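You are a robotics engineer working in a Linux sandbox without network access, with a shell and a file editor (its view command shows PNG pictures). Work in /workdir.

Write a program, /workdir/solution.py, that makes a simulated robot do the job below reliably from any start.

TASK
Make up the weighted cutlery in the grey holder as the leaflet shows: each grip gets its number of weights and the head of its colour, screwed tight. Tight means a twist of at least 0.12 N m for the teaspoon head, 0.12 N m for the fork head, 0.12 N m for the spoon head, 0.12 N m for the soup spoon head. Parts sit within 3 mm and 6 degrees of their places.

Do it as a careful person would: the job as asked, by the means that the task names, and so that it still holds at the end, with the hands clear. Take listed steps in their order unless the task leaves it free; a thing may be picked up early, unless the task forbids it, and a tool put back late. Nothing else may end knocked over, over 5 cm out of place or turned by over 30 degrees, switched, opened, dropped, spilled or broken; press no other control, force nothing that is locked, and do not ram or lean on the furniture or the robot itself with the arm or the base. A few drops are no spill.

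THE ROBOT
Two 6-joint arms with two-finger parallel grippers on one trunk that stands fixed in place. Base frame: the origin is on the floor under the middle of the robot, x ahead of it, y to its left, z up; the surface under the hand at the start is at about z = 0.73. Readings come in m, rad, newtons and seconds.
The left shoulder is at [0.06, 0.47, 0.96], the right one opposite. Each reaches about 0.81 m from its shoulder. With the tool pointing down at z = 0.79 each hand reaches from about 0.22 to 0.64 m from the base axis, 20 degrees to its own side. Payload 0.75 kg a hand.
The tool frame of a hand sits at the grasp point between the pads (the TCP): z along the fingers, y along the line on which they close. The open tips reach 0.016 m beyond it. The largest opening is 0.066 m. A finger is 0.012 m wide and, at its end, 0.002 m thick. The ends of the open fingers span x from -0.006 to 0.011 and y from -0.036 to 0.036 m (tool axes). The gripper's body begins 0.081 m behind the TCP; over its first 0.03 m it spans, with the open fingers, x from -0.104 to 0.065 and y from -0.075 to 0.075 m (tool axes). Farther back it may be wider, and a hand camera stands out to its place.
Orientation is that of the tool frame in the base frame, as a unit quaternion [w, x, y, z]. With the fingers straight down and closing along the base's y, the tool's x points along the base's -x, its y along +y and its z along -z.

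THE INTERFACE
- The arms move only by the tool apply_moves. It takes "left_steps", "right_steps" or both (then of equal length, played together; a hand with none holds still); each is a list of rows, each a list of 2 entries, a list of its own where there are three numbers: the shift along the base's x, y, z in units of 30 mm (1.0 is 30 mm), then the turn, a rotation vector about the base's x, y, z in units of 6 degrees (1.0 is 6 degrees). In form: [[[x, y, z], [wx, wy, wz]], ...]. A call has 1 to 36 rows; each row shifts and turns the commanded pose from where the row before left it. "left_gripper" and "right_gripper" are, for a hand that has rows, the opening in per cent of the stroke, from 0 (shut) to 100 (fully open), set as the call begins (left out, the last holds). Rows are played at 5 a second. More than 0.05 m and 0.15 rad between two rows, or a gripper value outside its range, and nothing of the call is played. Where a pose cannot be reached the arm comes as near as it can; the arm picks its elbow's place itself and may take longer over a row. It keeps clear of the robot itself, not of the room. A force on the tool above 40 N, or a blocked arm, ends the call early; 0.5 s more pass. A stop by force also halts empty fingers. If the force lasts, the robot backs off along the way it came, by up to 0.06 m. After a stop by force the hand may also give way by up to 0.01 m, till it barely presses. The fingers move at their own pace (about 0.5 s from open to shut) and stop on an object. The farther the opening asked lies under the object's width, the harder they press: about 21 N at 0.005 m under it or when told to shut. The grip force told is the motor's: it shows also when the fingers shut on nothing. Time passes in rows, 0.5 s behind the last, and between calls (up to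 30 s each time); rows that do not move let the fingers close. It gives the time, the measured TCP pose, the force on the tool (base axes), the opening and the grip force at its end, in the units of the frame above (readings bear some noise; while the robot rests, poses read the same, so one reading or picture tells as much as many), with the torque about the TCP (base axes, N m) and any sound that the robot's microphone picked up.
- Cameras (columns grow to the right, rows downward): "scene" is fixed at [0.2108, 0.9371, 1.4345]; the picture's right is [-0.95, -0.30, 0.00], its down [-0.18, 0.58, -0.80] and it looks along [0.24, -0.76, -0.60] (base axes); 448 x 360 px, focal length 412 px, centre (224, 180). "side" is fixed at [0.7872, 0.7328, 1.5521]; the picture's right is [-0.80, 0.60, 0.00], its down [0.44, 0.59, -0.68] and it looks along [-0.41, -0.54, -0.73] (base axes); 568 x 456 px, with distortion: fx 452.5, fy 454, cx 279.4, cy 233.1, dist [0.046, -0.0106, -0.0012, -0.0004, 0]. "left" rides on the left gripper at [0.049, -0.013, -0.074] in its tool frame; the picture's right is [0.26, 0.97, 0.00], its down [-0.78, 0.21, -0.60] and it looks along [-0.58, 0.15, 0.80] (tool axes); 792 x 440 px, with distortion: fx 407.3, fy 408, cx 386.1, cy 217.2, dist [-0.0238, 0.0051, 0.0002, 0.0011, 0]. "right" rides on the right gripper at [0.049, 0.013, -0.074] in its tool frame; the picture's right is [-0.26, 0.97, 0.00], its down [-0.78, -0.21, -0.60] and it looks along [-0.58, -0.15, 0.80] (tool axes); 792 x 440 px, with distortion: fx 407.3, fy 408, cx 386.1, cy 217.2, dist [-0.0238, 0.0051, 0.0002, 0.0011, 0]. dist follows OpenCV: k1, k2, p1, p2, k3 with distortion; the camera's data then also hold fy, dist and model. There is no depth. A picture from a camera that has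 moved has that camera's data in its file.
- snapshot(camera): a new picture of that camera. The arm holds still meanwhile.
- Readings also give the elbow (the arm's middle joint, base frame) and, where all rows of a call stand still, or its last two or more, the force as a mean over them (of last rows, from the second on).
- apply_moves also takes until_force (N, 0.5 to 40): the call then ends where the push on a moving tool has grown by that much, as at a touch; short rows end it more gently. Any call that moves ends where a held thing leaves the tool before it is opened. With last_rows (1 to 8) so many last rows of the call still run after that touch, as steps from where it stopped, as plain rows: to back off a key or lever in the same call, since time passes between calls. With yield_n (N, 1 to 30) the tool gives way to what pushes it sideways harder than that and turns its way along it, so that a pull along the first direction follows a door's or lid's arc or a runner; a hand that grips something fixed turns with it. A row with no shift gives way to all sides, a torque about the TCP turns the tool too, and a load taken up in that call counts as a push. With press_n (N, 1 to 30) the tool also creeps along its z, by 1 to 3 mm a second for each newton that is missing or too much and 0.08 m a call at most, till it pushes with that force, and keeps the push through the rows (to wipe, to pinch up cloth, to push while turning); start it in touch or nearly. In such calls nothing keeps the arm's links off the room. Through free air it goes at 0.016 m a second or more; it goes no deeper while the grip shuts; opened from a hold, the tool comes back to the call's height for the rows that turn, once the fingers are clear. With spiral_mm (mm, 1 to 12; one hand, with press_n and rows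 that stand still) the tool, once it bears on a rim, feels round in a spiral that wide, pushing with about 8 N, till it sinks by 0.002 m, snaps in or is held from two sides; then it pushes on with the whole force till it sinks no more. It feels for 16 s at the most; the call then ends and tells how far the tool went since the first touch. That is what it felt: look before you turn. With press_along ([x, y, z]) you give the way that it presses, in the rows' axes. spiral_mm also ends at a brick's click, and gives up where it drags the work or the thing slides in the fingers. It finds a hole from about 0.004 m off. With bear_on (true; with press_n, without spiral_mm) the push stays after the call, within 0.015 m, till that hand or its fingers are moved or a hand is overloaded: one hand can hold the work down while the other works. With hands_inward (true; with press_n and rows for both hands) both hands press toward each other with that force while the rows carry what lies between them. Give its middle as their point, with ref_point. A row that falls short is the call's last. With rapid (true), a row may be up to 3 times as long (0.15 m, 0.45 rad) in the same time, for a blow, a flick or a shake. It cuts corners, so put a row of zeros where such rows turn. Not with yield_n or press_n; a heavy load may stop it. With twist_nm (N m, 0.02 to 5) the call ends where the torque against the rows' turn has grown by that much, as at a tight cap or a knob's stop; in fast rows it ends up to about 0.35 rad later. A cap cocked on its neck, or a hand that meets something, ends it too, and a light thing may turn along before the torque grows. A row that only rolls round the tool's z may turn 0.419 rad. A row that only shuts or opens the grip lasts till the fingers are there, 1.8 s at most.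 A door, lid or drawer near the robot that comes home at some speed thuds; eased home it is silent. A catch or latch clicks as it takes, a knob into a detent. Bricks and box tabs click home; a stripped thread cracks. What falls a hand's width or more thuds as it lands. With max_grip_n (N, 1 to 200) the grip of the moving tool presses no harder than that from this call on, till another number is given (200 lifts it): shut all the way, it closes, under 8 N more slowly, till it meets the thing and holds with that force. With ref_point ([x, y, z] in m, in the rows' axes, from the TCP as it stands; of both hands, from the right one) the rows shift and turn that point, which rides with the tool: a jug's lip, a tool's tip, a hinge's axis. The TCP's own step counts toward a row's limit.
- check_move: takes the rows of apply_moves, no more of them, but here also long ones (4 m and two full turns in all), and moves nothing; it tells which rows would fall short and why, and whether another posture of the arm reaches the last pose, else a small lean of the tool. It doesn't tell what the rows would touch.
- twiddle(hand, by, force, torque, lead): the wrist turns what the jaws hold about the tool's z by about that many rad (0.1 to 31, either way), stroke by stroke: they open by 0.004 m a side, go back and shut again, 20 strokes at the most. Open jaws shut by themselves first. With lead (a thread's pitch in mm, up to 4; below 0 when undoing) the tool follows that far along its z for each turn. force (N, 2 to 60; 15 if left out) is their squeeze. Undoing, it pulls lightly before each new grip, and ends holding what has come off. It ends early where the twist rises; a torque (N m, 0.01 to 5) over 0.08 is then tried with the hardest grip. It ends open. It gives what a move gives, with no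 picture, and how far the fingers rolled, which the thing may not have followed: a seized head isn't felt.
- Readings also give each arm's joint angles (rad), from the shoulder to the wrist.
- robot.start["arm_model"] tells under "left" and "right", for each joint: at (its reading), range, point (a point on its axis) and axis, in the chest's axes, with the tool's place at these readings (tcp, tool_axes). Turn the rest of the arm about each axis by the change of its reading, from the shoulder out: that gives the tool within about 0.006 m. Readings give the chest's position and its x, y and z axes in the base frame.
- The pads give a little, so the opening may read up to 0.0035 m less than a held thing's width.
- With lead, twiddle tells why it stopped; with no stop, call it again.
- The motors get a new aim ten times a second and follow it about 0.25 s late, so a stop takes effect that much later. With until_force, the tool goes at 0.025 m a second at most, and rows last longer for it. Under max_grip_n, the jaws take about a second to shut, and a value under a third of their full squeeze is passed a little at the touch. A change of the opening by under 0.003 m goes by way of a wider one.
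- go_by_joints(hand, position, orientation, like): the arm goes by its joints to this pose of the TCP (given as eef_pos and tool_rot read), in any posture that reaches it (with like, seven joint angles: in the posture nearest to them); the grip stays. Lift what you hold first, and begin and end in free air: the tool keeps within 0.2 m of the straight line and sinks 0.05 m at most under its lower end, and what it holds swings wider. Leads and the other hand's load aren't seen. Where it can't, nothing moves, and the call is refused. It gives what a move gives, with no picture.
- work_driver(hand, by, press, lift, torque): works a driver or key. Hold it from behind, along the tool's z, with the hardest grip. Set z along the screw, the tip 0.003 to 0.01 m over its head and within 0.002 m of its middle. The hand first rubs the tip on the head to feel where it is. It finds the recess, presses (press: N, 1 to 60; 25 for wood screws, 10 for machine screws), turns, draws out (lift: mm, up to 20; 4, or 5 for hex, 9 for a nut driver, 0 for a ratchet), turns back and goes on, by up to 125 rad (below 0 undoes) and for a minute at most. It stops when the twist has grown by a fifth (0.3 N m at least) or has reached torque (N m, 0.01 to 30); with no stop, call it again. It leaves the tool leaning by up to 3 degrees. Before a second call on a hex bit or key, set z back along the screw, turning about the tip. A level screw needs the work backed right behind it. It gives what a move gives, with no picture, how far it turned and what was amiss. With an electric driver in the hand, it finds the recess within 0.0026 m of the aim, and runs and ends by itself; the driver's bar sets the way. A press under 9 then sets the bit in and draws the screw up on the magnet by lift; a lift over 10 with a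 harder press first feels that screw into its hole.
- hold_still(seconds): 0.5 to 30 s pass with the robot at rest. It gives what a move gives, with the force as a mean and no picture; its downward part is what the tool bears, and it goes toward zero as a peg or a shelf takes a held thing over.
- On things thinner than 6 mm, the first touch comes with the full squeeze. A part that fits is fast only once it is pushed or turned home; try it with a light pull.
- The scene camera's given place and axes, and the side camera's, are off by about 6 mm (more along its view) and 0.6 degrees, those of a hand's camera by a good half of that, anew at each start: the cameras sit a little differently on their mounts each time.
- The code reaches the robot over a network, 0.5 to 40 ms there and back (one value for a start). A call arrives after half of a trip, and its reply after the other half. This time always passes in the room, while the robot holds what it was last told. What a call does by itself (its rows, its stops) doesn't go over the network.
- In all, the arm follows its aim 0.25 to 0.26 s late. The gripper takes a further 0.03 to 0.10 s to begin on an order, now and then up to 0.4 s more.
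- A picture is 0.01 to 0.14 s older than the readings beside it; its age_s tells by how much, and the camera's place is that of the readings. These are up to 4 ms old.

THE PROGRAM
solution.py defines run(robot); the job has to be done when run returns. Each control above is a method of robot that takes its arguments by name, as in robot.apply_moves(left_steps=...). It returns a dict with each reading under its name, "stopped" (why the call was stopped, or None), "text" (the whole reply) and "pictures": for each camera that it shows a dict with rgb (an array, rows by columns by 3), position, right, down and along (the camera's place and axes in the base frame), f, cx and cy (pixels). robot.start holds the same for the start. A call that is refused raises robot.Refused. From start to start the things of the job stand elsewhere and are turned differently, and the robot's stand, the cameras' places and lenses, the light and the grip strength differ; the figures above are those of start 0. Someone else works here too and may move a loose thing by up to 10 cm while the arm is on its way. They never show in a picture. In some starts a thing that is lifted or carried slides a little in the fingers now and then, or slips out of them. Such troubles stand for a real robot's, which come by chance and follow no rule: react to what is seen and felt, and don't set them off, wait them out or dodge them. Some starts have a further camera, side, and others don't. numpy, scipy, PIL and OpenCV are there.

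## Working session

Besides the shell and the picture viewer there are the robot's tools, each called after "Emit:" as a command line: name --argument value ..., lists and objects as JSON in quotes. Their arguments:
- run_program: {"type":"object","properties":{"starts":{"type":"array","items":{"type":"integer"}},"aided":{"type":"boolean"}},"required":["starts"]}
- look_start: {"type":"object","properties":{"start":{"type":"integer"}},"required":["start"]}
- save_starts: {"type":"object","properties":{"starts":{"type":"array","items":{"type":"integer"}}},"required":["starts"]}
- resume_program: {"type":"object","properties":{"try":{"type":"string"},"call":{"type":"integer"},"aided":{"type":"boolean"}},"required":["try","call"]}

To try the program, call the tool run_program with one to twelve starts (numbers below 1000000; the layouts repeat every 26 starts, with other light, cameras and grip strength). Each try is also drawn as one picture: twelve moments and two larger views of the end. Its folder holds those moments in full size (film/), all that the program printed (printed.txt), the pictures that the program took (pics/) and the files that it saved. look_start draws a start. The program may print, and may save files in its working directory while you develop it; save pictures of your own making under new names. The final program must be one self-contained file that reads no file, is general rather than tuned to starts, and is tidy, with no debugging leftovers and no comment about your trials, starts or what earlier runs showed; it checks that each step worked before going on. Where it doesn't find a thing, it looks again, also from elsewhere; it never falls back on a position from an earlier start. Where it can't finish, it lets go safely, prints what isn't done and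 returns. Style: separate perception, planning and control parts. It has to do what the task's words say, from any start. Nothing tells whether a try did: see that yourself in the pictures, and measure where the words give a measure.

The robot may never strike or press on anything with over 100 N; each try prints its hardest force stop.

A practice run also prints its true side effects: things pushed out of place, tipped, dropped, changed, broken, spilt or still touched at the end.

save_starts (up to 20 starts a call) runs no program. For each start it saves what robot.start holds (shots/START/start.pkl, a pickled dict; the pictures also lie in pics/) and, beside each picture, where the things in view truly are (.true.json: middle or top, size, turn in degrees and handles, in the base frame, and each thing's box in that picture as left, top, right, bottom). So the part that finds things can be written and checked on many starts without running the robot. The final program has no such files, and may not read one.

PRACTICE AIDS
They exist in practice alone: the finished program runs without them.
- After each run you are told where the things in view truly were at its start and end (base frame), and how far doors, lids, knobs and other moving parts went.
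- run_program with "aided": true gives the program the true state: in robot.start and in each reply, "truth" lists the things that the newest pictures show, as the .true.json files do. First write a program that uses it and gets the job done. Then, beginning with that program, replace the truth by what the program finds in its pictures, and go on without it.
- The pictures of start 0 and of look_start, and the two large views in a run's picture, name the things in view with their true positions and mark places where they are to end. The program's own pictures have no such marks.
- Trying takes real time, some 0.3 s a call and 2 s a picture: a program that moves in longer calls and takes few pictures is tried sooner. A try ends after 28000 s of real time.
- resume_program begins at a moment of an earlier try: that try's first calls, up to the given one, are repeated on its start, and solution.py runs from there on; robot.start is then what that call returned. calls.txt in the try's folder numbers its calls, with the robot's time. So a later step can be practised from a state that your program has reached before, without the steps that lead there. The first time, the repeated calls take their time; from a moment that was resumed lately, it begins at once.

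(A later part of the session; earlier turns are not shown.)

```bash
cd /workdir && wc -l src/*.py && cat src/a_common.py src/d_world.py
```

```text
   153 src/a_common.py
   144 src/b_kinematics.py
   323 src/c_vision.py
   469 src/d_world.py
   576 src/e_planning.py
   183 src/f_control.py
   317 src/g_job.py
   169 src/h_run.py
  2334 total
"""Makes up the weighted cutlery: grips into the holder, weights into the grips, heads screwed on.

Parts of this file: geometry, kinematics, perception, planning, control, and the job itself.
Lengths are in m, angles in rad, and a pose is a 4 x 4 matrix. A part's own frame has its origin
in the middle of its foot and z along its length.
"""
import functools
import itertools
from collections import deque, namedtuple

import cv2
import numpy as np
import scipy.sparse as sparse
from scipy.sparse.linalg import spsolve
from scipy.spatial import ConvexHull
from scipy.spatial.transform import Rotation

MM = 0.001
DEG = np.pi / 180
HANDS = ("left", "right")
EX, EY, EZ = np.eye(3)
TABLE_Z = 0.73
TABLE_AREA = np.array([[0.20, -0.58], [0.86, 0.68]])

# What the leaflet asks for, in the order of its steps and of the holder's sockets.
RECIPE = {"yellow": 1, "green": 2, "blue": 3, "red": 4}

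# Sizes of the parts.
GRIP_SIDE, GRIP_LENGTH = 28 * MM, 108 * MM
WEIGHT_RADIUS, WEIGHT_LENGTH = 7.75 * MM, 20 * MM
STUB_RADIUS, STUB_LENGTH = 7.5 * MM, 14.2 * MM
THREAD_PITCH, THREAD_LENGTH, HEAD_SEAT = 2 * MM, 6 * MM, 95 * MM
COLLAR_RADIUS, COLLAR_TOP = 13.7 * MM, 29.8 * MM
HEAD_LENGTH = {"yellow": 103 * MM, "green": 123 * MM, "blue": 119 * MM, "red": 115 * MM}
BOWL_RADIUS = {"yellow": 13 * MM, "green": 13 * MM, "blue": 19 * MM, "red": 23 * MM}
SOCKET_PITCH, SOCKET_SIDE, SOCKET_RIM, PLATE_TOP = 66 * MM, 40.8 * MM, 39.3 * MM, 8 * MM
RACK_SIZE = np.array([46.5, 233.6, 22]) * MM
LEAFLET_SIZE, LEAFLET_LEAN = (0.42, 0.30), 30 * DEG


# ======================================================================================
# Geometry
# ======================================================================================

def rotation(vector):
    """Rotation matrices from rotation vectors of any leading shape."""
    vector = np.asarray(vector, float)
    return Rotation.from_rotvec(vector.reshape(-1, 3)).as_matrix().reshape(vector.shape + (3,))


def rotation_vector(matrix):
    return Rotation.from_matrix(matrix.reshape(-1, 3, 3)).as_rotvec().reshape(matrix.shape[:-1])


def about(axis, angle):
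    return rotation(np.multiply.outer(angle, axis))


def transposed(matrix):
    return np.swapaxes(matrix, -1, -2)


def times(matrix, vector):
    return np.einsum("...ij,...j->...i", matrix, vector)


def unit(vector):
    return vector / np.maximum(np.linalg.norm(vector, axis=-1, keepdims=True), 1e-12)


def wrapped(angle, period=2 * np.pi):
    return (angle + period / 2) % period - period / 2


def pose(turn=np.eye(3), place=(0.0, 0.0, 0.0)):
    place = np.asarray(place, float)
    out = np.zeros(np.broadcast_shapes(turn.shape[:-2], place.shape[:-1]) + (4, 4))
    out[..., :3, :3], out[..., :3, 3], out[..., 3, 3] = turn, place, 1.0
    return out


def inverse(frame):
    turn = transposed(frame[..., :3, :3])
    return pose(turn, -times(turn, frame[..., :3, 3]))


def carried(frame, points):
    """Points of a frame, expressed in the frame's parent."""
    return points @ transposed(frame[..., :3, :3]) + (
        frame[..., :3, 3] if np.ndim(points) == 1 else frame[..., None, :3, 3])


def shifted(frame, offset):
    return pose(frame[..., :3, :3], frame[..., :3, 3] + offset)


def nudged(frame, twist):
    """The frame turned about its own origin by twist[:3] and shifted by twist[3:]."""
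    return pose(rotation(twist[..., :3]) @ frame[..., :3, :3], frame[..., :3, 3] + twist[..., 3:])


def difference(frame, base):
    """The twist that nudges base onto frame."""
    turn = rotation_vector(frame[..., :3, :3] @ transposed(base[..., :3, :3]))
    return np.concatenate([turn, frame[..., :3, 3] - base[..., :3, 3]], -1)


def turned_about(frame, point, turn):
    return pose(turn @ frame[..., :3, :3], point + times(turn, frame[..., :3, 3] - point))


def aligning(source, target):
    """The smallest rotation that takes one unit vector onto another."""
    cross = np.cross(source, target)
    return rotation(unit(cross) * np.arctan2(np.linalg.norm(cross), source @ target))


def heading(vector):
    return np.arctan2(vector[..., 1], vector[..., 0])


def cross_matrix(vector):
    return np.cross(np.eye(3), vector[..., None, :])


def grid(*axes):
    return np.stack(np.meshgrid(*axes, indexing="ij"), -1).reshape(-1, len(axes))


def box(low, high):
    return grid(*zip(low, high)).astype(float)


def lathe(profile, sides=24):
    """Corners of a body of revolution about z with the given (radius, z) profile."""
    angles = np.arange(sides) * 2 * np.pi / sides
    return np.concatenate([np.c_[r * np.cos(angles), r * np.sin(angles), np.full(sides, z)]
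                           for r, z in profile])


def rounded_box(low, high, radius):
    ball = lathe([(np.cos(a), np.sin(a)) for a in np.linspace(-np.pi / 2, np.pi / 2, 7)], 12)
    corners = box(np.add(low, radius), np.subtract(high, radius))
    points = (corners[:, None] + radius * ball).reshape(-1, 3)
    return points[ConvexHull(points).vertices]


def faces(corners):
    """The planes (n, c) of a convex body, n . x + c <= 0 inside, padded to twelve."""
    planes = np.unique(np.round(ConvexHull(corners).equations, 6), axis=0)
    return np.resize(planes, (12, 4))


# ======================================================================================
# Perception: the things on the table and the arms' errors, estimated together
# ======================================================================================

Sighting = namedtuple("Sighting", "view thing relative weights target")
JITTER = np.r_[np.full(3, 0.07 * DEG), np.full(3, 0.35 * MM)]
SIGHTING_FLOOR = np.r_[np.full(3, 0.1 * DEG), np.full(3, 0.15 * MM)]
HALF_WIDTH = {"grip": GRIP_SIDE / 2, "weight": WEIGHT_RADIUS, "head": COLLAR_RADIUS}


def freedom(tilt, yaw, level, height):
    """A spread for a twist, given in degrees and mm."""
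    return np.array([tilt * DEG, tilt * DEG, yaw * DEG, level * MM, level * MM, height * MM])


class Thing:
    """Something on the table. Its pose may depart from the first guess by about its spread."""

    def __init__(self, kind, colour, frame, spread=None):
        self.kind, self.colour, self.shape = kind, colour, make_shape(kind, colour)
        self.pose = self.guess = frame
        self.spread = self.resting_spread() if spread is None else spread
        self.seated = False
        self.end_known = kind != "grip" or self.upright
        self.bore_evidence, self.misses = 0.0, 0

    def __str__(self):
        return f"{self.colour} {self.kind}"

    @property
    def upright(self):
        return self.pose[2, 2] > 0.8

    @property
    def middle(self):
        return carried(self.pose, self.shape.middle)

    def frames(self):
        """The thing's pose and, for a lying one that looks the same either way, that pose end for end."""
        flipped = self.pose @ pose(about(EX, np.pi), 2 * self.shape.middle)
        return [self.pose] + [flipped] * (not self.upright and (self.kind == "weight" or not self.end_known))

    def cone(self, view):
        """The direction of the thing from a camera and the angle within which it lies."""
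        offset = self.middle - view.camera[:3, 3]
        return unit(offset), np.arcsin(min((self.shape.radius + 5 * MM) / np.linalg.norm(offset), 1.0))

    def overlaps(self, other, view):
        (own, own_angle), (their, their_angle) = self.cone(view), other.cone(view)
        return own @ their > np.cos(own_angle + their_angle)

    def may_show_in(self, view):
        place = carried(inverse(view.camera), self.middle)
        return place[2] > 0 and view.contains(view.project(place),
                                              -view.focal[0] * self.shape.radius / max(place[2], 0.02))

    def resting_spread(self):
        if not self.upright:
            return freedom(6 if self.kind == "head" else 1, 60, 100, 3)
        if self.kind == "head":
            return freedom(0.7, 0.1, 100, 5)
        return freedom(0.1, 0.1 if self.kind == "weight" else 60, 100, 0.15)

    def loose_spread(self):
        """How far the thing may seem off in one picture, through the camera's errors and its own."""
        return np.minimum(self.spread + freedom(0.7, 0, 3, 2), freedom(10, 15, 8, 4))


def postures(kind):
    """Ways in which a thing can rest on the table: its turn and the height of its middle."""
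    middle = make_shape(kind, "wood").middle[2]
    yaws = {"grip": np.arange(0, 90, 22.5), "rack": np.arange(-90, 90, 7.5)}.get(kind, [0])
    standing = [(about(EZ, yaw * DEG), middle + base) for yaw in yaws for base in (0, PLATE_TOP)[:1 + (kind == "head")]]
    yaws = {"grip": np.arange(0, 180, 10), "head": np.arange(0, 360, 30), "weight": np.arange(0, 180, 30)}
    return standing + [(about(EZ, yaw * DEG) @ about(EY, np.pi / 2), HALF_WIDTH[kind])
                       for yaw in yaws.get(kind, [])]


def head_on(grip, gap=0.0):
    """The head of a grip, that far from home."""
    head = Thing("head", grip.colour, grip.pose @ pose(place=EZ * (HEAD_SEAT + gap)),
                 freedom(1.5, 0.1, 2, 3))
    head.seated = True
    return head


def silhouette(view, things, tint):
    """The pixels that these things cover with a tint."""
    mask, back = np.zeros(view.tints.shape, np.uint8), inverse(view.camera)
    for points in (carried(back @ thing.pose, corners) for thing in things
                   for corners, own in thing.shape.pieces if own == tint):
        if points[:, 2].min() > 0.01:
            hull = cv2.convexHull(np.round(view.project(points) * 4).astype(np.int32))
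            cv2.fillConvexPoly(mask, hull, 1, shift=2)
    return mask


def blobs(mask, least):
    """The pixel lists of a mask's larger patches, largest first."""
    mask = cv2.morphologyEx(mask.astype(np.uint8), cv2.MORPH_OPEN, np.ones((3, 3), np.uint8))
    count, labels, stats, _ = cv2.connectedComponentsWithStats(mask, connectivity=4)
    order = [k for k in np.argsort(-stats[:, 4]) if k > 0 and stats[k, 4] >= least]
    return [cv2.findNonZero((labels == k).astype(np.uint8)).reshape(-1, 2) for k in order]


def holder_guesses(view):
    """Poses of the holder that pairs of its coloured labels suggest."""
    labels = []
    for colour in RECIPE:
        for pixels in blobs(cv2.dilate((view.tints == TINT[colour]).astype(np.uint8), np.ones((3, 3))), 150):
            points = view.on_level(pixels, TABLE_Z + PLATE_TOP)[:, :2].astype(np.float32)
            middle, sides, _ = cv2.minAreaRect(points)
            if 45 * MM < max(sides) < 75 * MM and 11 * MM < min(sides) < 26 * MM:
                labels.append((label_place(colour)[:2], np.array(middle)))
    guesses = []
    for own, seen in labels:
        for own_other, seen_other in labels:
            gap = own[1] - own_other[1]
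            if gap > 0 and abs(np.linalg.norm(seen - seen_other) / gap - 1) < 0.15:
                turn = about(EZ, heading(seen - seen_other) - np.pi / 2)
                place = (seen + seen_other - turn[:2, :2] @ (own + own_other)) / 2
                guesses.append((gap, pose(turn, [*place, TABLE_Z])))
    return [frame for _, frame in sorted(guesses, key=lambda guess: -guess[0])[:3]]


def raised_points(views):
    """Places of distinct marks that two views agree on and that lie above the table."""
    finder, matcher = cv2.SIFT_create(700), cv2.BFMatcher()
    marks = []
    for view in views:
        keys, descriptors = finder.detectAndCompute(cv2.cvtColor(view.rgb, cv2.COLOR_RGB2GRAY), None)
        if len(keys) > 10:
            rays = unit(view.rays(np.array([key.pt for key in keys]))) @ view.camera[:3, :3].T
            marks.append((view.camera[:3, 3], rays, descriptors))
    points = [np.zeros((0, 3))]
    for index, (eye, rays, descriptors) in enumerate(marks):
        for other_eye, other_rays, other_descriptors in marks[:index]:
            pairs = [(best.queryIdx, best.trainIdx) for best, second
                     in matcher.knnMatch(descriptors, other_descriptors, 2) if best.distance < 0.8 * second.distance]
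            pairs = np.array(pairs, int).reshape(-1, 2)
            a, b = rays[pairs[:, 0]], other_rays[pairs[:, 1]]
            normal = np.cross(a, b)
            square = np.sum(normal ** 2, 1) + 1e-12
            found = eye + a * (np.sum(np.cross(other_eye - eye, b) * normal, 1) / square)[:, None]
            points.append(found[(np.abs(unit(normal) @ (other_eye - eye)) < 4 * MM) & (square > 0.03)])
    points = np.concatenate(points)
    low, high = np.r_[TABLE_AREA[0], TABLE_Z + 0.045], np.r_[TABLE_AREA[1] + [0.15, 0], TABLE_Z + 0.3]
    return points[np.all((points > low) & (points < high), 1)]


def find_leaflet(views):
    """The corners of the standing leaflet, on the safe side, from the marks printed on it."""
    points = raised_points(views)
    if len(points) < 30:
        return None
    turns = about(EZ, np.arange(-45, 45.1, 1.0) * DEG) @ about(EY, LEAFLET_LEAN)
    depths = np.sort(turns[..., 0] @ points.T)
    counts = np.array([np.searchsorted(row, row + 8 * MM) - np.arange(len(row)) for row in depths])
    best, start = np.unravel_index(counts.argmax(), counts.shape)
    normal, across, upward = turns[best].T
    sheet = points[np.abs(points @ normal - depths[best, start] - 4 * MM) < 5 * MM]
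    if len(sheet) < 30:
        return None
    foot = sheet.mean(0) - upward * (sheet[:, 2].mean() - TABLE_Z) / upward[2]
    first, last = np.percentile((sheet - foot) @ across, [1, 99])
    ends = min(first - 0.02, last - LEAFLET_SIZE[0]), max(last + 0.02, first + LEAFLET_SIZE[0])
    return foot + grid(ends, [0, LEAFLET_SIZE[1]]) @ np.array([across, upward])


class World:
    """All that the pictures have shown."""

    def __init__(self, arms):
        self.arms = arms
        self.things, self.sightings = [], []
        self.holder = self.leaflet = None

    def loose(self, kind, colour=None):
        return [t for t in self.things if t.kind == kind and colour in (None, t.colour) and not t.seated]

    def replace(self, old, new):
        """Old sightings stay with the old record, where they still tell about the arms."""
        self.things = [t for t in self.things if t is not old] + ([new] if new else [])

    def hiding(self, view, thing, apart, held):
        """The solids that may hide a thing in a view, in the camera's frame, and their tints."""
        back = inverse(view.camera)
        others = [t for t in [*self.things, *held] if t is not thing and t is not apart and t.overlaps(thing, view)]
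        solids = [view.finger_solids()] + [planes_in(back @ t.pose, t.shape.solids) for t in others]
        tints = [np.full(len(solids[0]), DARK)] + [t.shape.tints for t in others]
        return np.concatenate(solids), np.concatenate(tints)

    def fit(self, thing, views, search, spread=None, apart=None, held=()):
        sights = [(view, view.camera, self.hiding(view, thing, apart, held)) for view in views]
< truncated lines 358-373 >
...eld=held)
                if fit.convincing:
                    self.record(view, thing, fit)
                    thing.misses, found[thing] = 0, fit
                elif fit.expected.sum() >= 20 and fit.quality < 0.25:
                    thing.misses += 1
        return found

    def update(self, views, held=()):
        """Takes in new views; gives the things that were seen again, and those that are new."""
        seen = {thing for view in views for thing in self.track(view, held=held)}
        self.solve()
        self.place_cameras(views)
        self.things = [t for t in self.things if t.misses < 2 or t.seated or t.kind not in HALF_WIDTH]
        new = [] if held else self.discover(views)
        if new:
            self.solve()
        return seen, new

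    def measure(self, view, thing):
        """Fits a loose part afresh in a close view; gives its record, a new one if it has shifted, or None."""
        yaws = (0, -30, 30) if thing.kind == "grip" and thing.upright else (0,)
        trials = [Thing(thing.kind, thing.colour, nudged(thing.pose, freedom(0, yaw, 0, 0))) for yaw in yaws]
        spread = np.minimum(thing.resting_spread() + freedom(0.3, 0, 0, 1), freedom(8, 20, 12, 4))
        fits = [self.fit(trial, [view], search, spread, apart=thing)
                for trial, search in [(trials[0], 3 * MM)] + [(trial, 10 * MM) for trial in trials]]
        fit = fits[0] if fits[0].quality > 0.8 else max(fits, key=lambda fit: fit.quality)
        if not fit.convincing:
            return None
        ends = np.array([0.0, 2 * thing.shape.middle[2]])[:, None] * EZ
        shift = np.linalg.norm((carried(fit.pose, ends) - carried(thing.pose, ends))[:, :2], axis=1).max()
        yaw = abs(difference(fit.pose, thing.pose)[2]) * (thing.kind == "grip")
        if shift > 3.5 * MM or yaw > 6 * DEG:
            moved = Thing(thing.kind, thing.colour,
                          nudged(thing.guess, difference(fit.pose, thing.guess) * [0, 0, 1, 1, 1, 0]))
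            moved.pose, moved.end_known = fit.pose, thing.end_known
            self.replace(thing, moved)
            thing = moved
        self.record(view, thing, fit)
        return thing

    def present_pose(self, view, thing, spread, held=()):
        """Where a thing that has some play is in this very view, or None if it can't be made out."""
        fit = self.fit(thing, [view], 5 * MM, spread, held=held)
        return fit.pose if fit.convincing else None

    def shows(self, view, thing):
        """Whether the pixels that this thing alone would give its tint do have that tint."""
        tint = TINT[thing.colour]
        others = cv2.dilate(silhouette(view, self.things, tint), np.ones((9, 9)))
        tints = view.tints[(silhouette(view, [thing], tint) > others) & (view.free_of_fingers() > 0)]
        note("shows", len(tints), np.mean(tints == tint) if len(tints) else 0.0)
        return len(tints) > 60 and np.mean(tints == tint) > 0.5

    def head_gap(self, view, grip):
        """A grip's head as a view from the side shows it, and how far it is from home, or None for that."""
        trials = [head_on(grip, share * THREAD_LENGTH) for share in (0.0, 0.5, 1.0)]
        fit = max((self.fit(head, [view], 4 * MM, freedom(1.5, 0.1, 2, 2)) for head in trials),
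                  key=lambda fit: fit.quality)
        if not fit.convincing:
            return trials[-1], None
        gap = (inverse(trials[0].pose) @ fit.pose)[2, 3]
        return head_on(grip, gap), gap

    def held_pose(self, view, thing, expected):
        """Where a held part is in the tool frame, as seen near where it is expected, or None."""
        camera = view.arm.camera_mount()
        probe = Thing(thing.kind, thing.colour, view.camera @ inverse(camera) @ expected)
        sights = [(view, camera, self.hiding(view, probe, None, ()))]
        best = None
        for tilt, shift, search in ((2, 1.2, 2), (6, 4, 5), (15, 10, 12)):
            spread = np.r_[np.array([0.7, tilt, 0.7]) * DEG, np.array([shift, 0.7, shift]) * MM]
            fit = Fit(thing.shape, expected, spread, sights, search * MM)
            if best is None or fit.matched.sum() > best.matched.sum() + 2:
                best = fit
            if best.quality >= 0.8:
                break
        return best.pose if best.convincing else None

    def find_bore(self, grip, views):
        """Turns the record of a lying grip so that its z points to the end with the bore, once that is clear.

        The open end is much darker in the middle than at the rim; the closed end is not.
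        """
        ring = lathe([(1, 0)], 12)
        for view, (height, sign) in itertools.product(views, ((0, -1), (GRIP_LENGTH, 1))):
            placed = inverse(view.camera) @ grip.pose
            places = carried(placed, np.r_[4 * MM * ring, 11 * MM * ring] + EZ * height)
            pixels, facing = view.project(places), -sign * placed[:3, 2] @ unit(places[0])
            solids = self.hiding(view, grip, None, ())[0]
            hidden = np.any(ray_depths(places / places[:, 2:], solids) < places[:, 2:])
            if facing > 0.2 and view.contains(pixels).all() and not hidden:
                middle, rim = np.median(view.sample(view.rgb, pixels[None])[0].max(1).reshape(2, -1), 1)
                note("bore", grip, sign, facing, middle, rim)
                grip.bore_evidence += sign * np.clip(0.76 - middle / (rim + 1), -0.2, 0.2) * facing
        if abs(grip.bore_evidence) > 0.08:
            turned = Thing("grip", grip.colour, grip.frames()[int(grip.bore_evidence < 0)])
            turned.end_known = True
            self.replace(grip, turned)

    def sight_holder(self, view):
        """Finds the holder in a view by its labels, however far off the camera still is."""
        for frame in holder_guesses(view):
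            candidate = Thing("holder", "grey", frame)
            fit = self.fit(candidate, [view], 8 * MM, freedom(4, 4, 20, 20), apart=self.holder)
            if fit.convincing and fit.matched.sum() >= 80:
                if self.holder is None:
                    self.holder = candidate
                    self.things.append(candidate)
                self.record(view, self.holder, fit)
                return True
        return False

    def behind_leaflet(self, view, point):
        if self.leaflet is None:
            return False
        corner, eye = self.leaflet[0], view.camera[:3, 3]
        sides = np.c_[self.leaflet[1] - corner, self.leaflet[2] - corner, eye - point]
        shares = np.linalg.solve(sides, eye - corner)
        return bool(np.all((shares > 0) & (shares < 1)))

    def candidates(self, view, pixels, tint):
        """The things and postures whose silhouettes best match a patch of a tint."""
        kinds = [("rack", "wood")] * (tint == WOOD) + [("weight", "brass")] * (tint == GOLD)
        done = [(t.kind, t.colour) for t in self.things if t.seated]
        kinds += [(kind, colour) for kind in ("grip", "head") for colour in RECIPE
                  if TINT[colour] == tint and (kind, colour) not in done]
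        ranked = []
        for kind, colour in kinds:
            shape = make_shape(kind, colour)
            for turn, height in postures(kind):
                middle = view.on_level(pixels.mean(0), TABLE_Z + height)
                inside = np.all((middle[:2] > TABLE_AREA[0]) & (middle[:2] < TABLE_AREA[1]))
                if inside and not self.behind_leaflet(view, middle):
                    thing = Thing(kind, colour, pose(turn, middle - turn @ shape.middle))
                    mask = silhouette(view, [thing], tint)
                    shared = np.count_nonzero(mask[pixels[:, 1], pixels[:, 0]])
                    overlap = shared / (cv2.countNonZero(mask) + len(pixels) - shared)
                    ranked.append((overlap + 0.1 * thing.upright, thing))
        ranked.sort(key=lambda entry: -entry[0])
        return [thing for overlap, thing in ranked[:4] if overlap > 0.55]

    def discover(self, views, agreement=0.62):
        """Adds things for the coloured patches that no known thing accounts for."""
        found = []
        for view in views:
            for tint in (WOOD, RED, GREEN, BLUE, GOLD):
                if tint == WOOD and self.loose("rack"):
                    continue
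                known = cv2.dilate(silhouette(view, self.things, tint), np.ones((7, 7)))
                for pixels in blobs((view.tints == tint) & (known == 0), 1500 if tint == WOOD else 70):
                    thing = self.identify(self.candidates(view, pixels, tint), view, views, agreement)
                    found += [thing] if thing else []
        return found

    def identify(self, candidates, source, views, agreement):
        """Keeps the candidate that the views bear out best, if they agree on it well enough."""
        trials = []
        for thing in candidates:
            spread = np.minimum(thing.spread, freedom(6, 20, 15, 5))
            first = self.fit(thing, [source], 7 * MM, spread)
            if first.quality >= 0.55 and first.matched.sum() >= 8:
                thing.pose = first.pose
                showing = [view for view in views if view is source or thing.may_show_in(view)]
                trials.append((thing, showing, self.fit(thing, showing, 6 * MM, spread)))
        if not trials:
            return None
        thing, views, fit = max(trials, key=lambda trial: trial[2].quality + 0.05 * trial[0].upright)
        thing.pose = fit.pose
        views = [view for view, count in zip(views, fit.expected) if count >= 12]
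        singles = [self.fit(thing, [view], 5 * MM) for view in views]
        good = [single.convincing for single in singles]
        sure = sum(good) >= 2 and np.mean(good) >= 0.6 or good == [True] and singles[0].beyond_doubt
        if not sure or fit.quality < agreement:
            return None
        if thing.kind != "weight":
            self.things = [t for t in self.things if t not in self.loose(thing.kind, thing.colour)]
        self.things.append(thing)
        for view, single in zip(views, singles):
            if single.convincing:
                self.record(view, thing, single)
        return thing

    def review(self, views, agreement=0.65):
        """Strikes out the parts that the views, taken together, do not bear out."""
        for thing in self.loose("weight") + self.loose("grip") + self.loose("head"):
            showing = [view for view in views if thing.may_show_in(view)]
            if showing and self.fit(thing, showing, 2 * MM).quality < agreement:
                self.replace(thing, None)
                self.sightings = [s for s in self.sightings if s.thing is not thing]

    def solve(self, rounds=2):
        """Adjusts the arms' errors, each view's jitter and the things' poses to all sightings."""
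        if not self.sightings:
            return
        views = list(dict.fromkeys(s.view for s in self.sightings))
        things = list(dict.fromkeys(s.thing for s in self.sightings))
        arms = list(self.arms.values())
        by_view = np.array([views.index(s.view) for s in self.sightings])
        by_thing = np.array([things.index(s.thing) for s in self.sightings])
        by_arm = np.array([arms.index(s.view.arm) for s in self.sightings])
        relative, weights, target = (np.array([s[k] for s in self.sightings]) for k in (2, 3, 4))
        first_thing = 18 * len(arms) + 6 * len(views)
        columns = np.c_[18 * by_arm[:, None] + np.arange(18), 18 * len(arms) + 6 * by_view[:, None] + np.arange(6),
                        first_thing + 6 * by_thing[:, None] + np.arange(6)]
        spreads = np.concatenate([JITTER] * len(views) + [t.spread for t in things])
        prior = sparse.block_diag([arm.information for arm in arms] + [sparse.diags(spreads ** -2.0)], "csr")
        for _ in range(rounds):
            cameras, slopes = (part[by_view] for part in self.place_cameras(views))
            poses = np.array([t.pose for t in things])[by_thing]
            misfit = times(weights, difference(inverse(cameras) @ poses, relative)) - target
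            on_thing = weights @ np.kron(np.eye(2), transposed(cameras[:, :3, :3]))
            on_view = -on_thing
            on_view[..., :3] += on_thing[..., 3:] @ cross_matrix(poses[:, :3, 3] - cameras[:, :3, 3])
            trust = (1 + np.sum(misfit ** 2, 1) / 16) ** -0.5
            entries = np.concatenate([on_view @ slopes, on_view, on_thing], 2) * trust[:, None, None]
            table = sparse.csr_matrix((entries.ravel(), np.repeat(columns, 6, 0).ravel(),
                                       np.arange(0, entries.size + 1, 30)), (misfit.size, prior.shape[0]))
            drift = np.concatenate([arm.errors - arm.prior for arm in arms] + [view.jitter for view in views]
                                   + [difference(t.pose, t.guess) for t in things])
            pull = table.T @ (misfit * trust[:, None]).ravel() + prior @ drift
            step = -spsolve((table.T @ table + prior).tocsc(), pull)
            for arm, change in zip(arms, step[:18 * len(arms)].reshape(-1, 18)):
                arm.errors = arm.errors + change
            for view, change in zip(views, step[18 * len(arms):first_thing].reshape(-1, 6)):
                view.jitter = view.jitter + change
            for thing, change in zip(things, step[first_thing:].reshape(-1, 6)):
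                thing.pose = nudged(thing.pose, change)
        self.place_cameras(views)

    def place_cameras(self, views):
        """Brings the views' camera poses up to date; returns them and their slopes in the arms' errors."""
        cameras, slopes = np.zeros((len(views), 4, 4)), np.zeros((len(views), 6, 18))
        for arm in self.arms.values():
            own = [k for k, view in enumerate(views) if view.arm is arm]
            if own:
                cameras[own], slopes[own] = arm.camera(np.array([views[k].joints for k in own]),
                                                       np.array([views[k].read for k in own]))
        cameras = nudged(cameras, np.array([view.jitter for view in views]))
        for view, camera in zip(views, cameras):
            view.camera = camera
        return cameras, slopes

    def calibrate(self, views):
        """Learns the arms' errors from the holder alone; says whether each arm has seen it."""
        seen = [view for view in views if self.sight_holder(view)]
        self.solve(25)
        self.place_cameras(views)
        return all(any(view.arm is arm for view in seen) for arm in self.arms.values())

    def take_stock(self, views):
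        """Finds all things in a series of views, in two passes; the first sharpens the cameras' poses."""
        for agreement in (0.0, 0.62):
            self.discover(views, agreement)
            for view in views:
                self.track(view, 7 * MM)
            self.solve(6)
            self.place_cameras(views)
            if not agreement:
                self.review(views)
```

```bash
cd /workdir && cat src/c_vision.py
```

```text
# ======================================================================================
# Perception: pictures, outlines and their fit
# ======================================================================================

LIGHT, DARK, RED, GOLD, GREEN, BLUE, WOOD = range(7)
TINT = {"yellow": GOLD, "green": GREEN, "blue": BLUE, "red": RED, "brass": GOLD, "wood": WOOD}
LABEL_X, LABEL_HALF = -34.1 * MM, np.array([8.2, 29.5, 0]) * MM


def socket_place(colour):
    """The middle of a socket's floor in the holder's frame."""
    return np.array([0.0, (1.5 - list(RECIPE).index(colour)) * SOCKET_PITCH, PLATE_TOP])


def label_place(colour):
    return socket_place(colour) + EX * LABEL_X


class Shape:
    """A thing's look: convex pieces, each with a tint, and coarse solids that hide what is behind."""

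    def __init__(self, pieces):
        self.pieces = pieces
        slabs = np.array([EX, EY, EZ, unit(EX + EY), unit(EX - EY), EZ])
        normals = np.r_[slabs, -slabs]
        self.solids = np.array([np.c_[normals, -(corners @ normals.T).max(0)] for corners, _ in pieces])
        self.tints = np.array([tint for _, tint in pieces])
        corners = np.concatenate([corners for corners, _ in pieces])
        self.middle = (corners.min(0) + corners.max(0)) / 2
        self.radius = np.linalg.norm(corners - self.middle, axis=1).max()


@functools.cache
def make_shape(kind, colour):
    if kind == "grip":
        half = GRIP_SIDE / 2
        return Shape([(rounded_box([-half, -half, 0], [half, half, GRIP_LENGTH], 5 * MM), TINT[colour])])
    if kind == "weight":
        r, h, c = WEIGHT_RADIUS, WEIGHT_LENGTH, 1 * MM
        return Shape([(lathe([(r - c, 0), (r, c), (r, h - c), (r - c, h)]), GOLD)])
    if kind == "head":
        r = COLLAR_RADIUS
        collar = lathe([(r, STUB_LENGTH), (r, COLLAR_TOP), (r / 2, COLLAR_TOP + 4 * MM)])
        stub = lathe([(STUB_RADIUS - MM, 0), (STUB_RADIUS, MM), (STUB_RADIUS, STUB_LENGTH)])
        return Shape([(collar, TINT[colour]), (stub, TINT[colour])])
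    if kind == "rack":
        return Shape([(box(RACK_SIZE * [-0.5, -0.5, 0], RACK_SIZE * [0.5, 0.5, 1]), WOOD)])
    pieces = [(box([-11.8, side * 131.7, 0], [11.8, side * 153.7, 3]) * MM, DARK) for side in (-1, 1)]
    pieces += [(box([-45.3, y, 0], [27.65, y + 87.8, 6.3]) * MM, DARK) for y in (-131.7, -43.9, 43.9)]
    for name in RECIPE:
        half = SOCKET_SIDE / 2
        pieces += [(socket_place(name) + box([-half, -half, 0], [half, half, SOCKET_RIM - PLATE_TOP]), DARK),
                   (label_place(name) + box(-LABEL_HALF, LABEL_HALF), TINT[name])]
    return Shape(pieces)


def planes_in(frame, solids):
    """Solids given in a frame, expressed in the frame's parent."""
    normals = solids[..., :3] @ frame[:3, :3].T
    return np.concatenate([normals, solids[..., 3:] - normals @ frame[:3, 3:]], -1)


def ray_depths(rays, solids):
    """For rays (x, y, 1) from the camera: the depth at which each enters each solid, or infinity."""
    planes = solids.transpose(1, 0, 2).astype(np.float32)
    slope = planes[..., :3] @ rays.T.astype(np.float32) + np.float32(1e-12)
    depth = -planes[..., 3:] / slope
    enter, leave = np.where(slope < 0, depth, 0).max(0), np.where(slope > 0, depth, np.inf).min(0)
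    return np.where(enter <= leave, enter, np.inf).T


class View:
    """One picture of a hand camera, split into tints, with the arm's readings at that moment."""

    def __init__(self, arm, reading, picture):
        self.arm = arm
        self.joints = joints_read(reading, arm.hand)
        self.read = pose(camera_axes(picture) @ arm.mount[:3, :3].T, reading[arm.hand + "_eef_pos"])
        self.width = reading[arm.hand + "_grip_width"]
        self.focal = np.array([picture["f"], picture.get("fy", picture["f"])])
        self.centre = np.array([picture["cx"], picture["cy"]])
        self.distortion = np.array(picture.get("dist", np.zeros(5)), float)
        self.rgb = np.ascontiguousarray(picture["rgb"])
        self.size = np.array(self.rgb.shape[1::-1])
        self.white, self.tints = self.split(self.rgb)
        self.fingers = np.array([faces(corners) for corners in finger_bodies(self.width)])
        self.jitter = np.zeros(6)
        self.camera = arm.true_pose(self.joints, self.read) @ arm.camera_mount()

    @staticmethod
    def split(rgb):
        """The colour of the table, and each pixel's tint after balancing by it."""
        image = cv2.GaussianBlur(rgb, (0, 0), 0.6).astype(np.float32)
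        sample = image[::4, ::4].reshape(-1, 3)
        plain = sample[sample.min(1) >= 0.7 * sample.max(1)]
        white = np.median(plain[plain.max(1) >= 0.6 * np.percentile(plain.max(1), 95)], 0) + 1
        hue, saturation, value = cv2.split(cv2.cvtColor(image / white, cv2.COLOR_RGB2HSV))
        tints = np.where(value < 0.47, DARK, LIGHT).astype(np.uint8)
        lit = saturation * value > 0.05
        for tint, low, high, least in ((RED, 0, 16, 0.42), (RED, 340, 360, 0.42), (WOOD, 22, 39, 0.25),
                                       (GOLD, 36, 62, 0.54), (GREEN, 100, 165, 0.34), (BLUE, 200, 245, 0.42)):
            tints[lit & (hue >= low) & (hue <= high) & (saturation > least)] = tint
        return white, tints

    def drop_picture(self):
        self.rgb = self.tints = None

    def local(self, frame):
        """A pose as the arm's model has to aim at it, near where this picture was taken."""
        modelled = self.arm.true_pose(self.joints, self.read) @ self.arm.camera_mount()
        return modelled @ inverse(self.camera) @ frame

    def project(self, points):
        """Pixels of points given in the camera's frame."""
        depth = np.maximum(points[..., 2], 1e-3)
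        x, y = points[..., 0] / depth, points[..., 1] / depth
        k1, k2, p1, p2, _ = self.distortion
        square = np.minimum(x * x + y * y, 4.0)
        scale = 1 + square * (k1 + k2 * square) + 2 * (p2 * x + p1 * y)
        return np.stack([x * scale + p2 * square, y * scale + p1 * square], -1) * self.focal + self.centre

    def rays(self, pixels):
        rays = np.concatenate([(pixels - self.centre) / self.focal, np.ones_like(pixels[..., :1])], -1)
        for _ in range(3):
            rays[..., :2] += (pixels - self.project(rays)) / self.focal
        return rays

    def on_level(self, pixels, z):
        """Where the rays through these pixels meet a level plane."""
        rays, eye = self.rays(np.asarray(pixels, float)) @ self.camera[:3, :3].T, self.camera[:3, 3]
        return eye + rays * (z - eye[2]) / np.minimum(rays[..., 2:], -0.02)

    def contains(self, pixels, border=3):
        return np.all((pixels >= border) & (pixels <= self.size - 1 - border), -1)

    def sample(self, image, pixels, how=cv2.INTER_LINEAR):
        return cv2.remap(image, pixels.astype(np.float32), None, how, borderMode=cv2.BORDER_REPLICATE)

    def finger_solids(self):
        return planes_in(inverse(self.arm.camera_mount()), self.fingers)

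    def free_of_fingers(self):
        """A mask of the pixels that are well clear of the fingers."""
        coarse = grid(np.arange(0, self.size[1], 8.0), np.arange(0, self.size[0], 8.0))[:, ::-1] + 4
        free = np.isinf(ray_depths(self.rays(coarse), self.finger_solids())).all(1)
        free = cv2.erode(free.reshape(-1, len(range(0, self.size[0], 8))).astype(np.uint8), np.ones((5, 5)))
        return cv2.resize(free, None, fx=8, fy=8, interpolation=cv2.INTER_NEAREST)

    def sharpened(self, pixels, normals, offsets):
        """Edge offsets along the normals, refined to the middle of the step in colour."""
        steps = np.arange(-2.5, 2.6, 0.5)
        for _ in range(2):
            line = pixels[:, None] + (offsets[:, None] + steps)[..., None] * normals[:, None]
            profile = self.sample(self.rgb, line).astype(float)
            rise = np.einsum("nsc,nc->ns", np.diff(profile, axis=1), profile[:, -1] - profile[:, 0])
            rise = np.maximum(rise, 0) ** 1.5 + 1e-9
            offsets = offsets + rise @ (steps[1:] - 0.25) / rise.sum(1)
        return offsets

    def edges(self, pixels, normals, tints, reach):
        """Along each normal, the nearest place where the tint ends, and whether there is one."""
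        steps = np.arange(-reach - 2, reach + 3)
        line = pixels[:, None] + steps[:, None] * normals[:, None]
        seen = self.sample(self.tints, line, cv2.INTER_NEAREST)
        inside = seen == tints[:, None]
        outside = ~inside & self.contains(line, 0)
        ends = inside[:, :-3] & inside[:, 1:-2] & outside[:, 2:-1] & outside[:, 3:]
        places = steps[1:-2] + 0.5
        nearest = np.where(ends, np.abs(places), np.inf).argmin(1)
        return self.sharpened(pixels, normals, places[nearest]), ends.any(1)


def outline(view, shape, placed):
    """Points on the outlines of a shape placed in the camera's frame: place, pixel, normal, piece."""
    found = []
    for index, (corners, _) in enumerate(shape.pieces):
        points = carried(placed, corners)
        if points[:, 2].min() < 0.01:
            continue
        flat = points[:, :2] / points[:, 2:] * view.focal
        order = cv2.convexHull(flat.astype(np.float32), returnPoints=False).ravel()
        run = np.r_[0, np.cumsum(np.linalg.norm(np.roll(flat[order], -1, 0) - flat[order], axis=1))]
        if run[-1] < 12:
            continue
        at = np.arange(1.0, run[-1], np.clip(run[-1] / 70, 3.0, 9.0))
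        side = np.searchsorted(run, at, "right") - 1
        start, end = points[order[side]], points[np.roll(order, -1)[side]]
        share = ((at - run[side]) / (run[side + 1] - run[side]))[:, None]
        share = share * start[:, 2:] / (share * start[:, 2:] + (1 - share) * end[:, 2:])
        found.append(np.c_[start + share * (end - start), end - start, np.full(len(at), index)])
    found = np.concatenate(found) if found else np.zeros((0, 7))
    pixels = view.project(found[:, :3])
    found, pixels = found[view.contains(pixels)], pixels[view.contains(pixels)]
    along = unit(view.project(found[:, :3] + 1e-4 * unit(found[:, 3:6])) - pixels)
    return found[:, :3], pixels, along[:, ::-1] * [1, -1], found[:, 6].astype(int)


def pixel_slopes(view, places, normals, origin):
    """How pixels move along their normals when the points are nudged about an origin."""
    pull = np.c_[normals * view.focal, -np.sum(normals * view.focal * places[:, :2], 1) / places[:, 2]]
    pull /= places[:, 2:]
    return np.c_[np.cross(places - origin, pull), pull]


def edge_rows(view, shape, placed, others, reach):
    """Slopes and offsets of the outline's edges that were found, and how many were to be seen.

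    others holds the solids of all else in the camera's frame, and their tints.
    """
    places, pixels, normals, piece = outline(view, shape, placed)
    if len(places) == 0:
        return np.zeros((0, 6)), np.zeros(0), 0
    solids = np.concatenate([planes_in(placed, shape.solids), others[0]])
    tints, own = np.r_[shape.tints, others[1]], shape.tints[piece]
    foreign = np.arange(len(solids)) != piece[:, None]
    rays, outward = places / places[:, 2:], np.c_[normals / view.focal, np.zeros(len(normals))]
    beyond, within = ray_depths(rays + 3 * outward, solids), ray_depths(rays - 2 * outward, solids)
    hidden = np.minimum(beyond, within) < places[:, 2:] * 0.975
    merged = np.isfinite(beyond) & ((tints == own[:, None]) | (own[:, None] == DARK))
    clear = ~np.any((hidden | merged) & foreign, 1)
    if not clear.any():
        return np.zeros((0, 6)), np.zeros(0), 0
    places, pixels, normals = places[clear], pixels[clear], normals[clear]
    offsets, found = view.edges(pixels, normals, own[clear], reach)
    return pixel_slopes(view, places, normals, placed[:3, 3])[found], offsets[found], len(places)


class Fit:
    """A shape's pose fitted to its outline in one or more views.

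    sights is a list of (view, camera pose, others). spread tells how far each part of the twist may
    go from the guess, and search how far off the outline is looked for at first.
    """

    EDGE_NOISE, SWELL = 0.5, 0.3

    def __init__(self, shape, guess, spread, sights, search):
        self.pose = guess
        for share in (1.0, 0.7, 0.3, 0.0):
            rows = []
            for view, camera, others in sights:
                placed = inverse(camera) @ self.pose
                depth = max(carried(placed, shape.middle)[2], 0.05)
                reach = int(np.clip(share * search * view.focal[0] / depth, 3, 45))
                slopes, offsets, count = edge_rows(view, shape, placed, others, reach)
                rows.append((slopes @ np.kron(np.eye(2), camera[:3, :3].T), offsets, count, reach))
            step = self.step(rows, difference(self.pose, guess), spread)
            self.pose = nudged(self.pose, step)
        self.rows = [(slopes, offsets - slopes @ step) for slopes, offsets, _, _ in rows]
        self.expected = np.array([row[2] for row in rows])
        self.matched = np.array([np.sum(np.abs(offsets) < 1.3) for _, offsets in self.rows])
        self.quality = self.matched.sum() / max(self.expected.sum(), 1)
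        self.convincing = self.quality >= 0.55 and self.matched.sum() >= 12
        self.beyond_doubt = self.quality >= 0.8 and self.matched.sum() >= min(60, 0.6 * sum(
            len(outline(view, shape, inverse(camera) @ self.pose)[0]) for view, camera, _ in sights))

    def step(self, rows, drift, spread):
        slopes, offsets = (np.concatenate([row[k] for row in rows]) for k in (0, 1))
        scale = np.concatenate([np.full(len(row[1]), row[3] / 3.0) for row in rows])
        step = np.zeros(6)
        for narrowing in (1.5, 1.0, 0.7):
            noise = self.EDGE_NOISE * scale
            weights = 1 / (1 + ((offsets - slopes @ step) / (narrowing * scale)) ** 2) ** 2 / noise ** 2
            normal = slopes.T @ (slopes * weights[:, None]) + np.diag(spread ** -2.0)
            step = np.linalg.solve(normal, slopes.T @ (weights * offsets) - drift / spread ** 2)
        return step

    def evidence(self, index):
        """One view's edges boiled down to (A, b): a twist x from the pose costs |A x - b|^2."""
        slopes, offsets = self.rows[index]
        weights = 1 / (1 + (offsets / 0.8) ** 2) / self.EDGE_NOISE
        table = np.c_[np.ones(len(offsets)), slopes, offsets] * weights[:, None]
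        upper = np.linalg.qr(np.r_[table, np.diag([1 / self.SWELL] + [1e-6] * 7)], "r")
        return upper[1:7, 1:7], upper[1:7, 7]


def finger_edges(width):
    """Points on the fingers' straight outline edges, and the edges' directions, in the tool frame."""
    lines = [([-0.3, -0.1, 16.0], [-20.35, 5.4, -40.0], np.linspace(0.06, 0.9, 16)),
             ([6.5, 0.05, 15.1], [-0.3, -0.1, 14.7], np.linspace(0.25, 0.8, 6)),
             ([16.2, 16.9, -20.0], [8.8, 1.74, 16.0], np.linspace(0.2, 0.94, 12))]
    points = np.concatenate([a + np.outer(t, np.subtract(b, a)) for a, b, t in lines]) * MM + EY * 0.495 * width
    along = np.concatenate([np.tile(np.subtract(b, a), (len(t), 1)) for a, b, t in lines])
    return np.r_[points, points * [1, -1, 1]], unit(np.r_[along, along * [-1, 1, -1]])


def fit_mount(arm, views):
    """Finds the camera's place on the hand from the outline of the open fingers."""
    points, along = finger_edges(views[0].width)
    view = views[0]
    bright = np.mean([v.rgb.max(2) / v.white.max() for v in views], 0).astype(np.float32)
    dark = np.log(cv2.GaussianBlur(bright, (0, 0), 0.6) + 0.12)

    def seen_from(mount):
        places = carried(inverse(mount), points)
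        pixels = view.project(places)
        ahead = unit(view.project(places + 1e-4 * along @ mount[:3, :3]) - pixels)
        return places, pixels, np.c_[-ahead[:, 1], ahead[:, 0]]

    places, _, normals = seen_from(arm.mount)
    shifts = grid(*[np.arange(-11, 11.1, 1.0) * MM] * 3)
    pixels = view.project(places - (shifts @ arm.mount[:3, :3])[:, None])
    contrast = view.sample(dark, pixels + 4 * normals) - view.sample(dark, pixels - 4 * normals)
    twist = np.r_[np.zeros(3), shifts[np.clip(contrast, -0.3, 0.6).mean(1).argmax()]]
    prior = np.diag(arm.SPREAD[arm.MOUNT] ** -2.0)
    for reach in (8, 6, 4, 3, 3):
        mount = nudged(arm.mount, twist)
        places, pixels, normals = seen_from(mount)
        steps = np.arange(-reach - 2, reach + 2.1, 0.5)
        rise = np.diff(view.sample(bright, pixels[:, None] + steps[:, None] * normals[:, None]), axis=1)
        peak = steps[cv2.blur(rise, (3, 1)).argmax(1)]
        near = np.maximum(rise, 0) * (np.abs(steps[1:] - 0.5 - peak[:, None]) < 1.6) + 1e-9
        offsets = near @ (steps[1:] - 0.25) / near.sum(1)
        slopes = -pixel_slopes(view, places, normals, 0.0) @ np.kron(np.eye(2), mount[:3, :3].T)
        weights = view.contains(pixels, 6) * (near.sum(1) > 0.1) / (1 + (offsets / (reach / 4)) ** 2)
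        information = slopes.T @ (slopes * weights[:, None]) + prior
        twist = twist + np.linalg.solve(information, slopes.T @ (weights * offsets) - prior @ twist)
    arm.errors[arm.MOUNT] = arm.prior[arm.MOUNT] = twist
    floor = np.diag(np.r_[np.full(3, 0.1 * DEG), np.full(3, 0.2 * MM)] ** 2)
    arm.information[arm.MOUNT, arm.MOUNT] = np.linalg.inv(np.linalg.inv(information) + floor)
    return weights.mean() > 0.5
```

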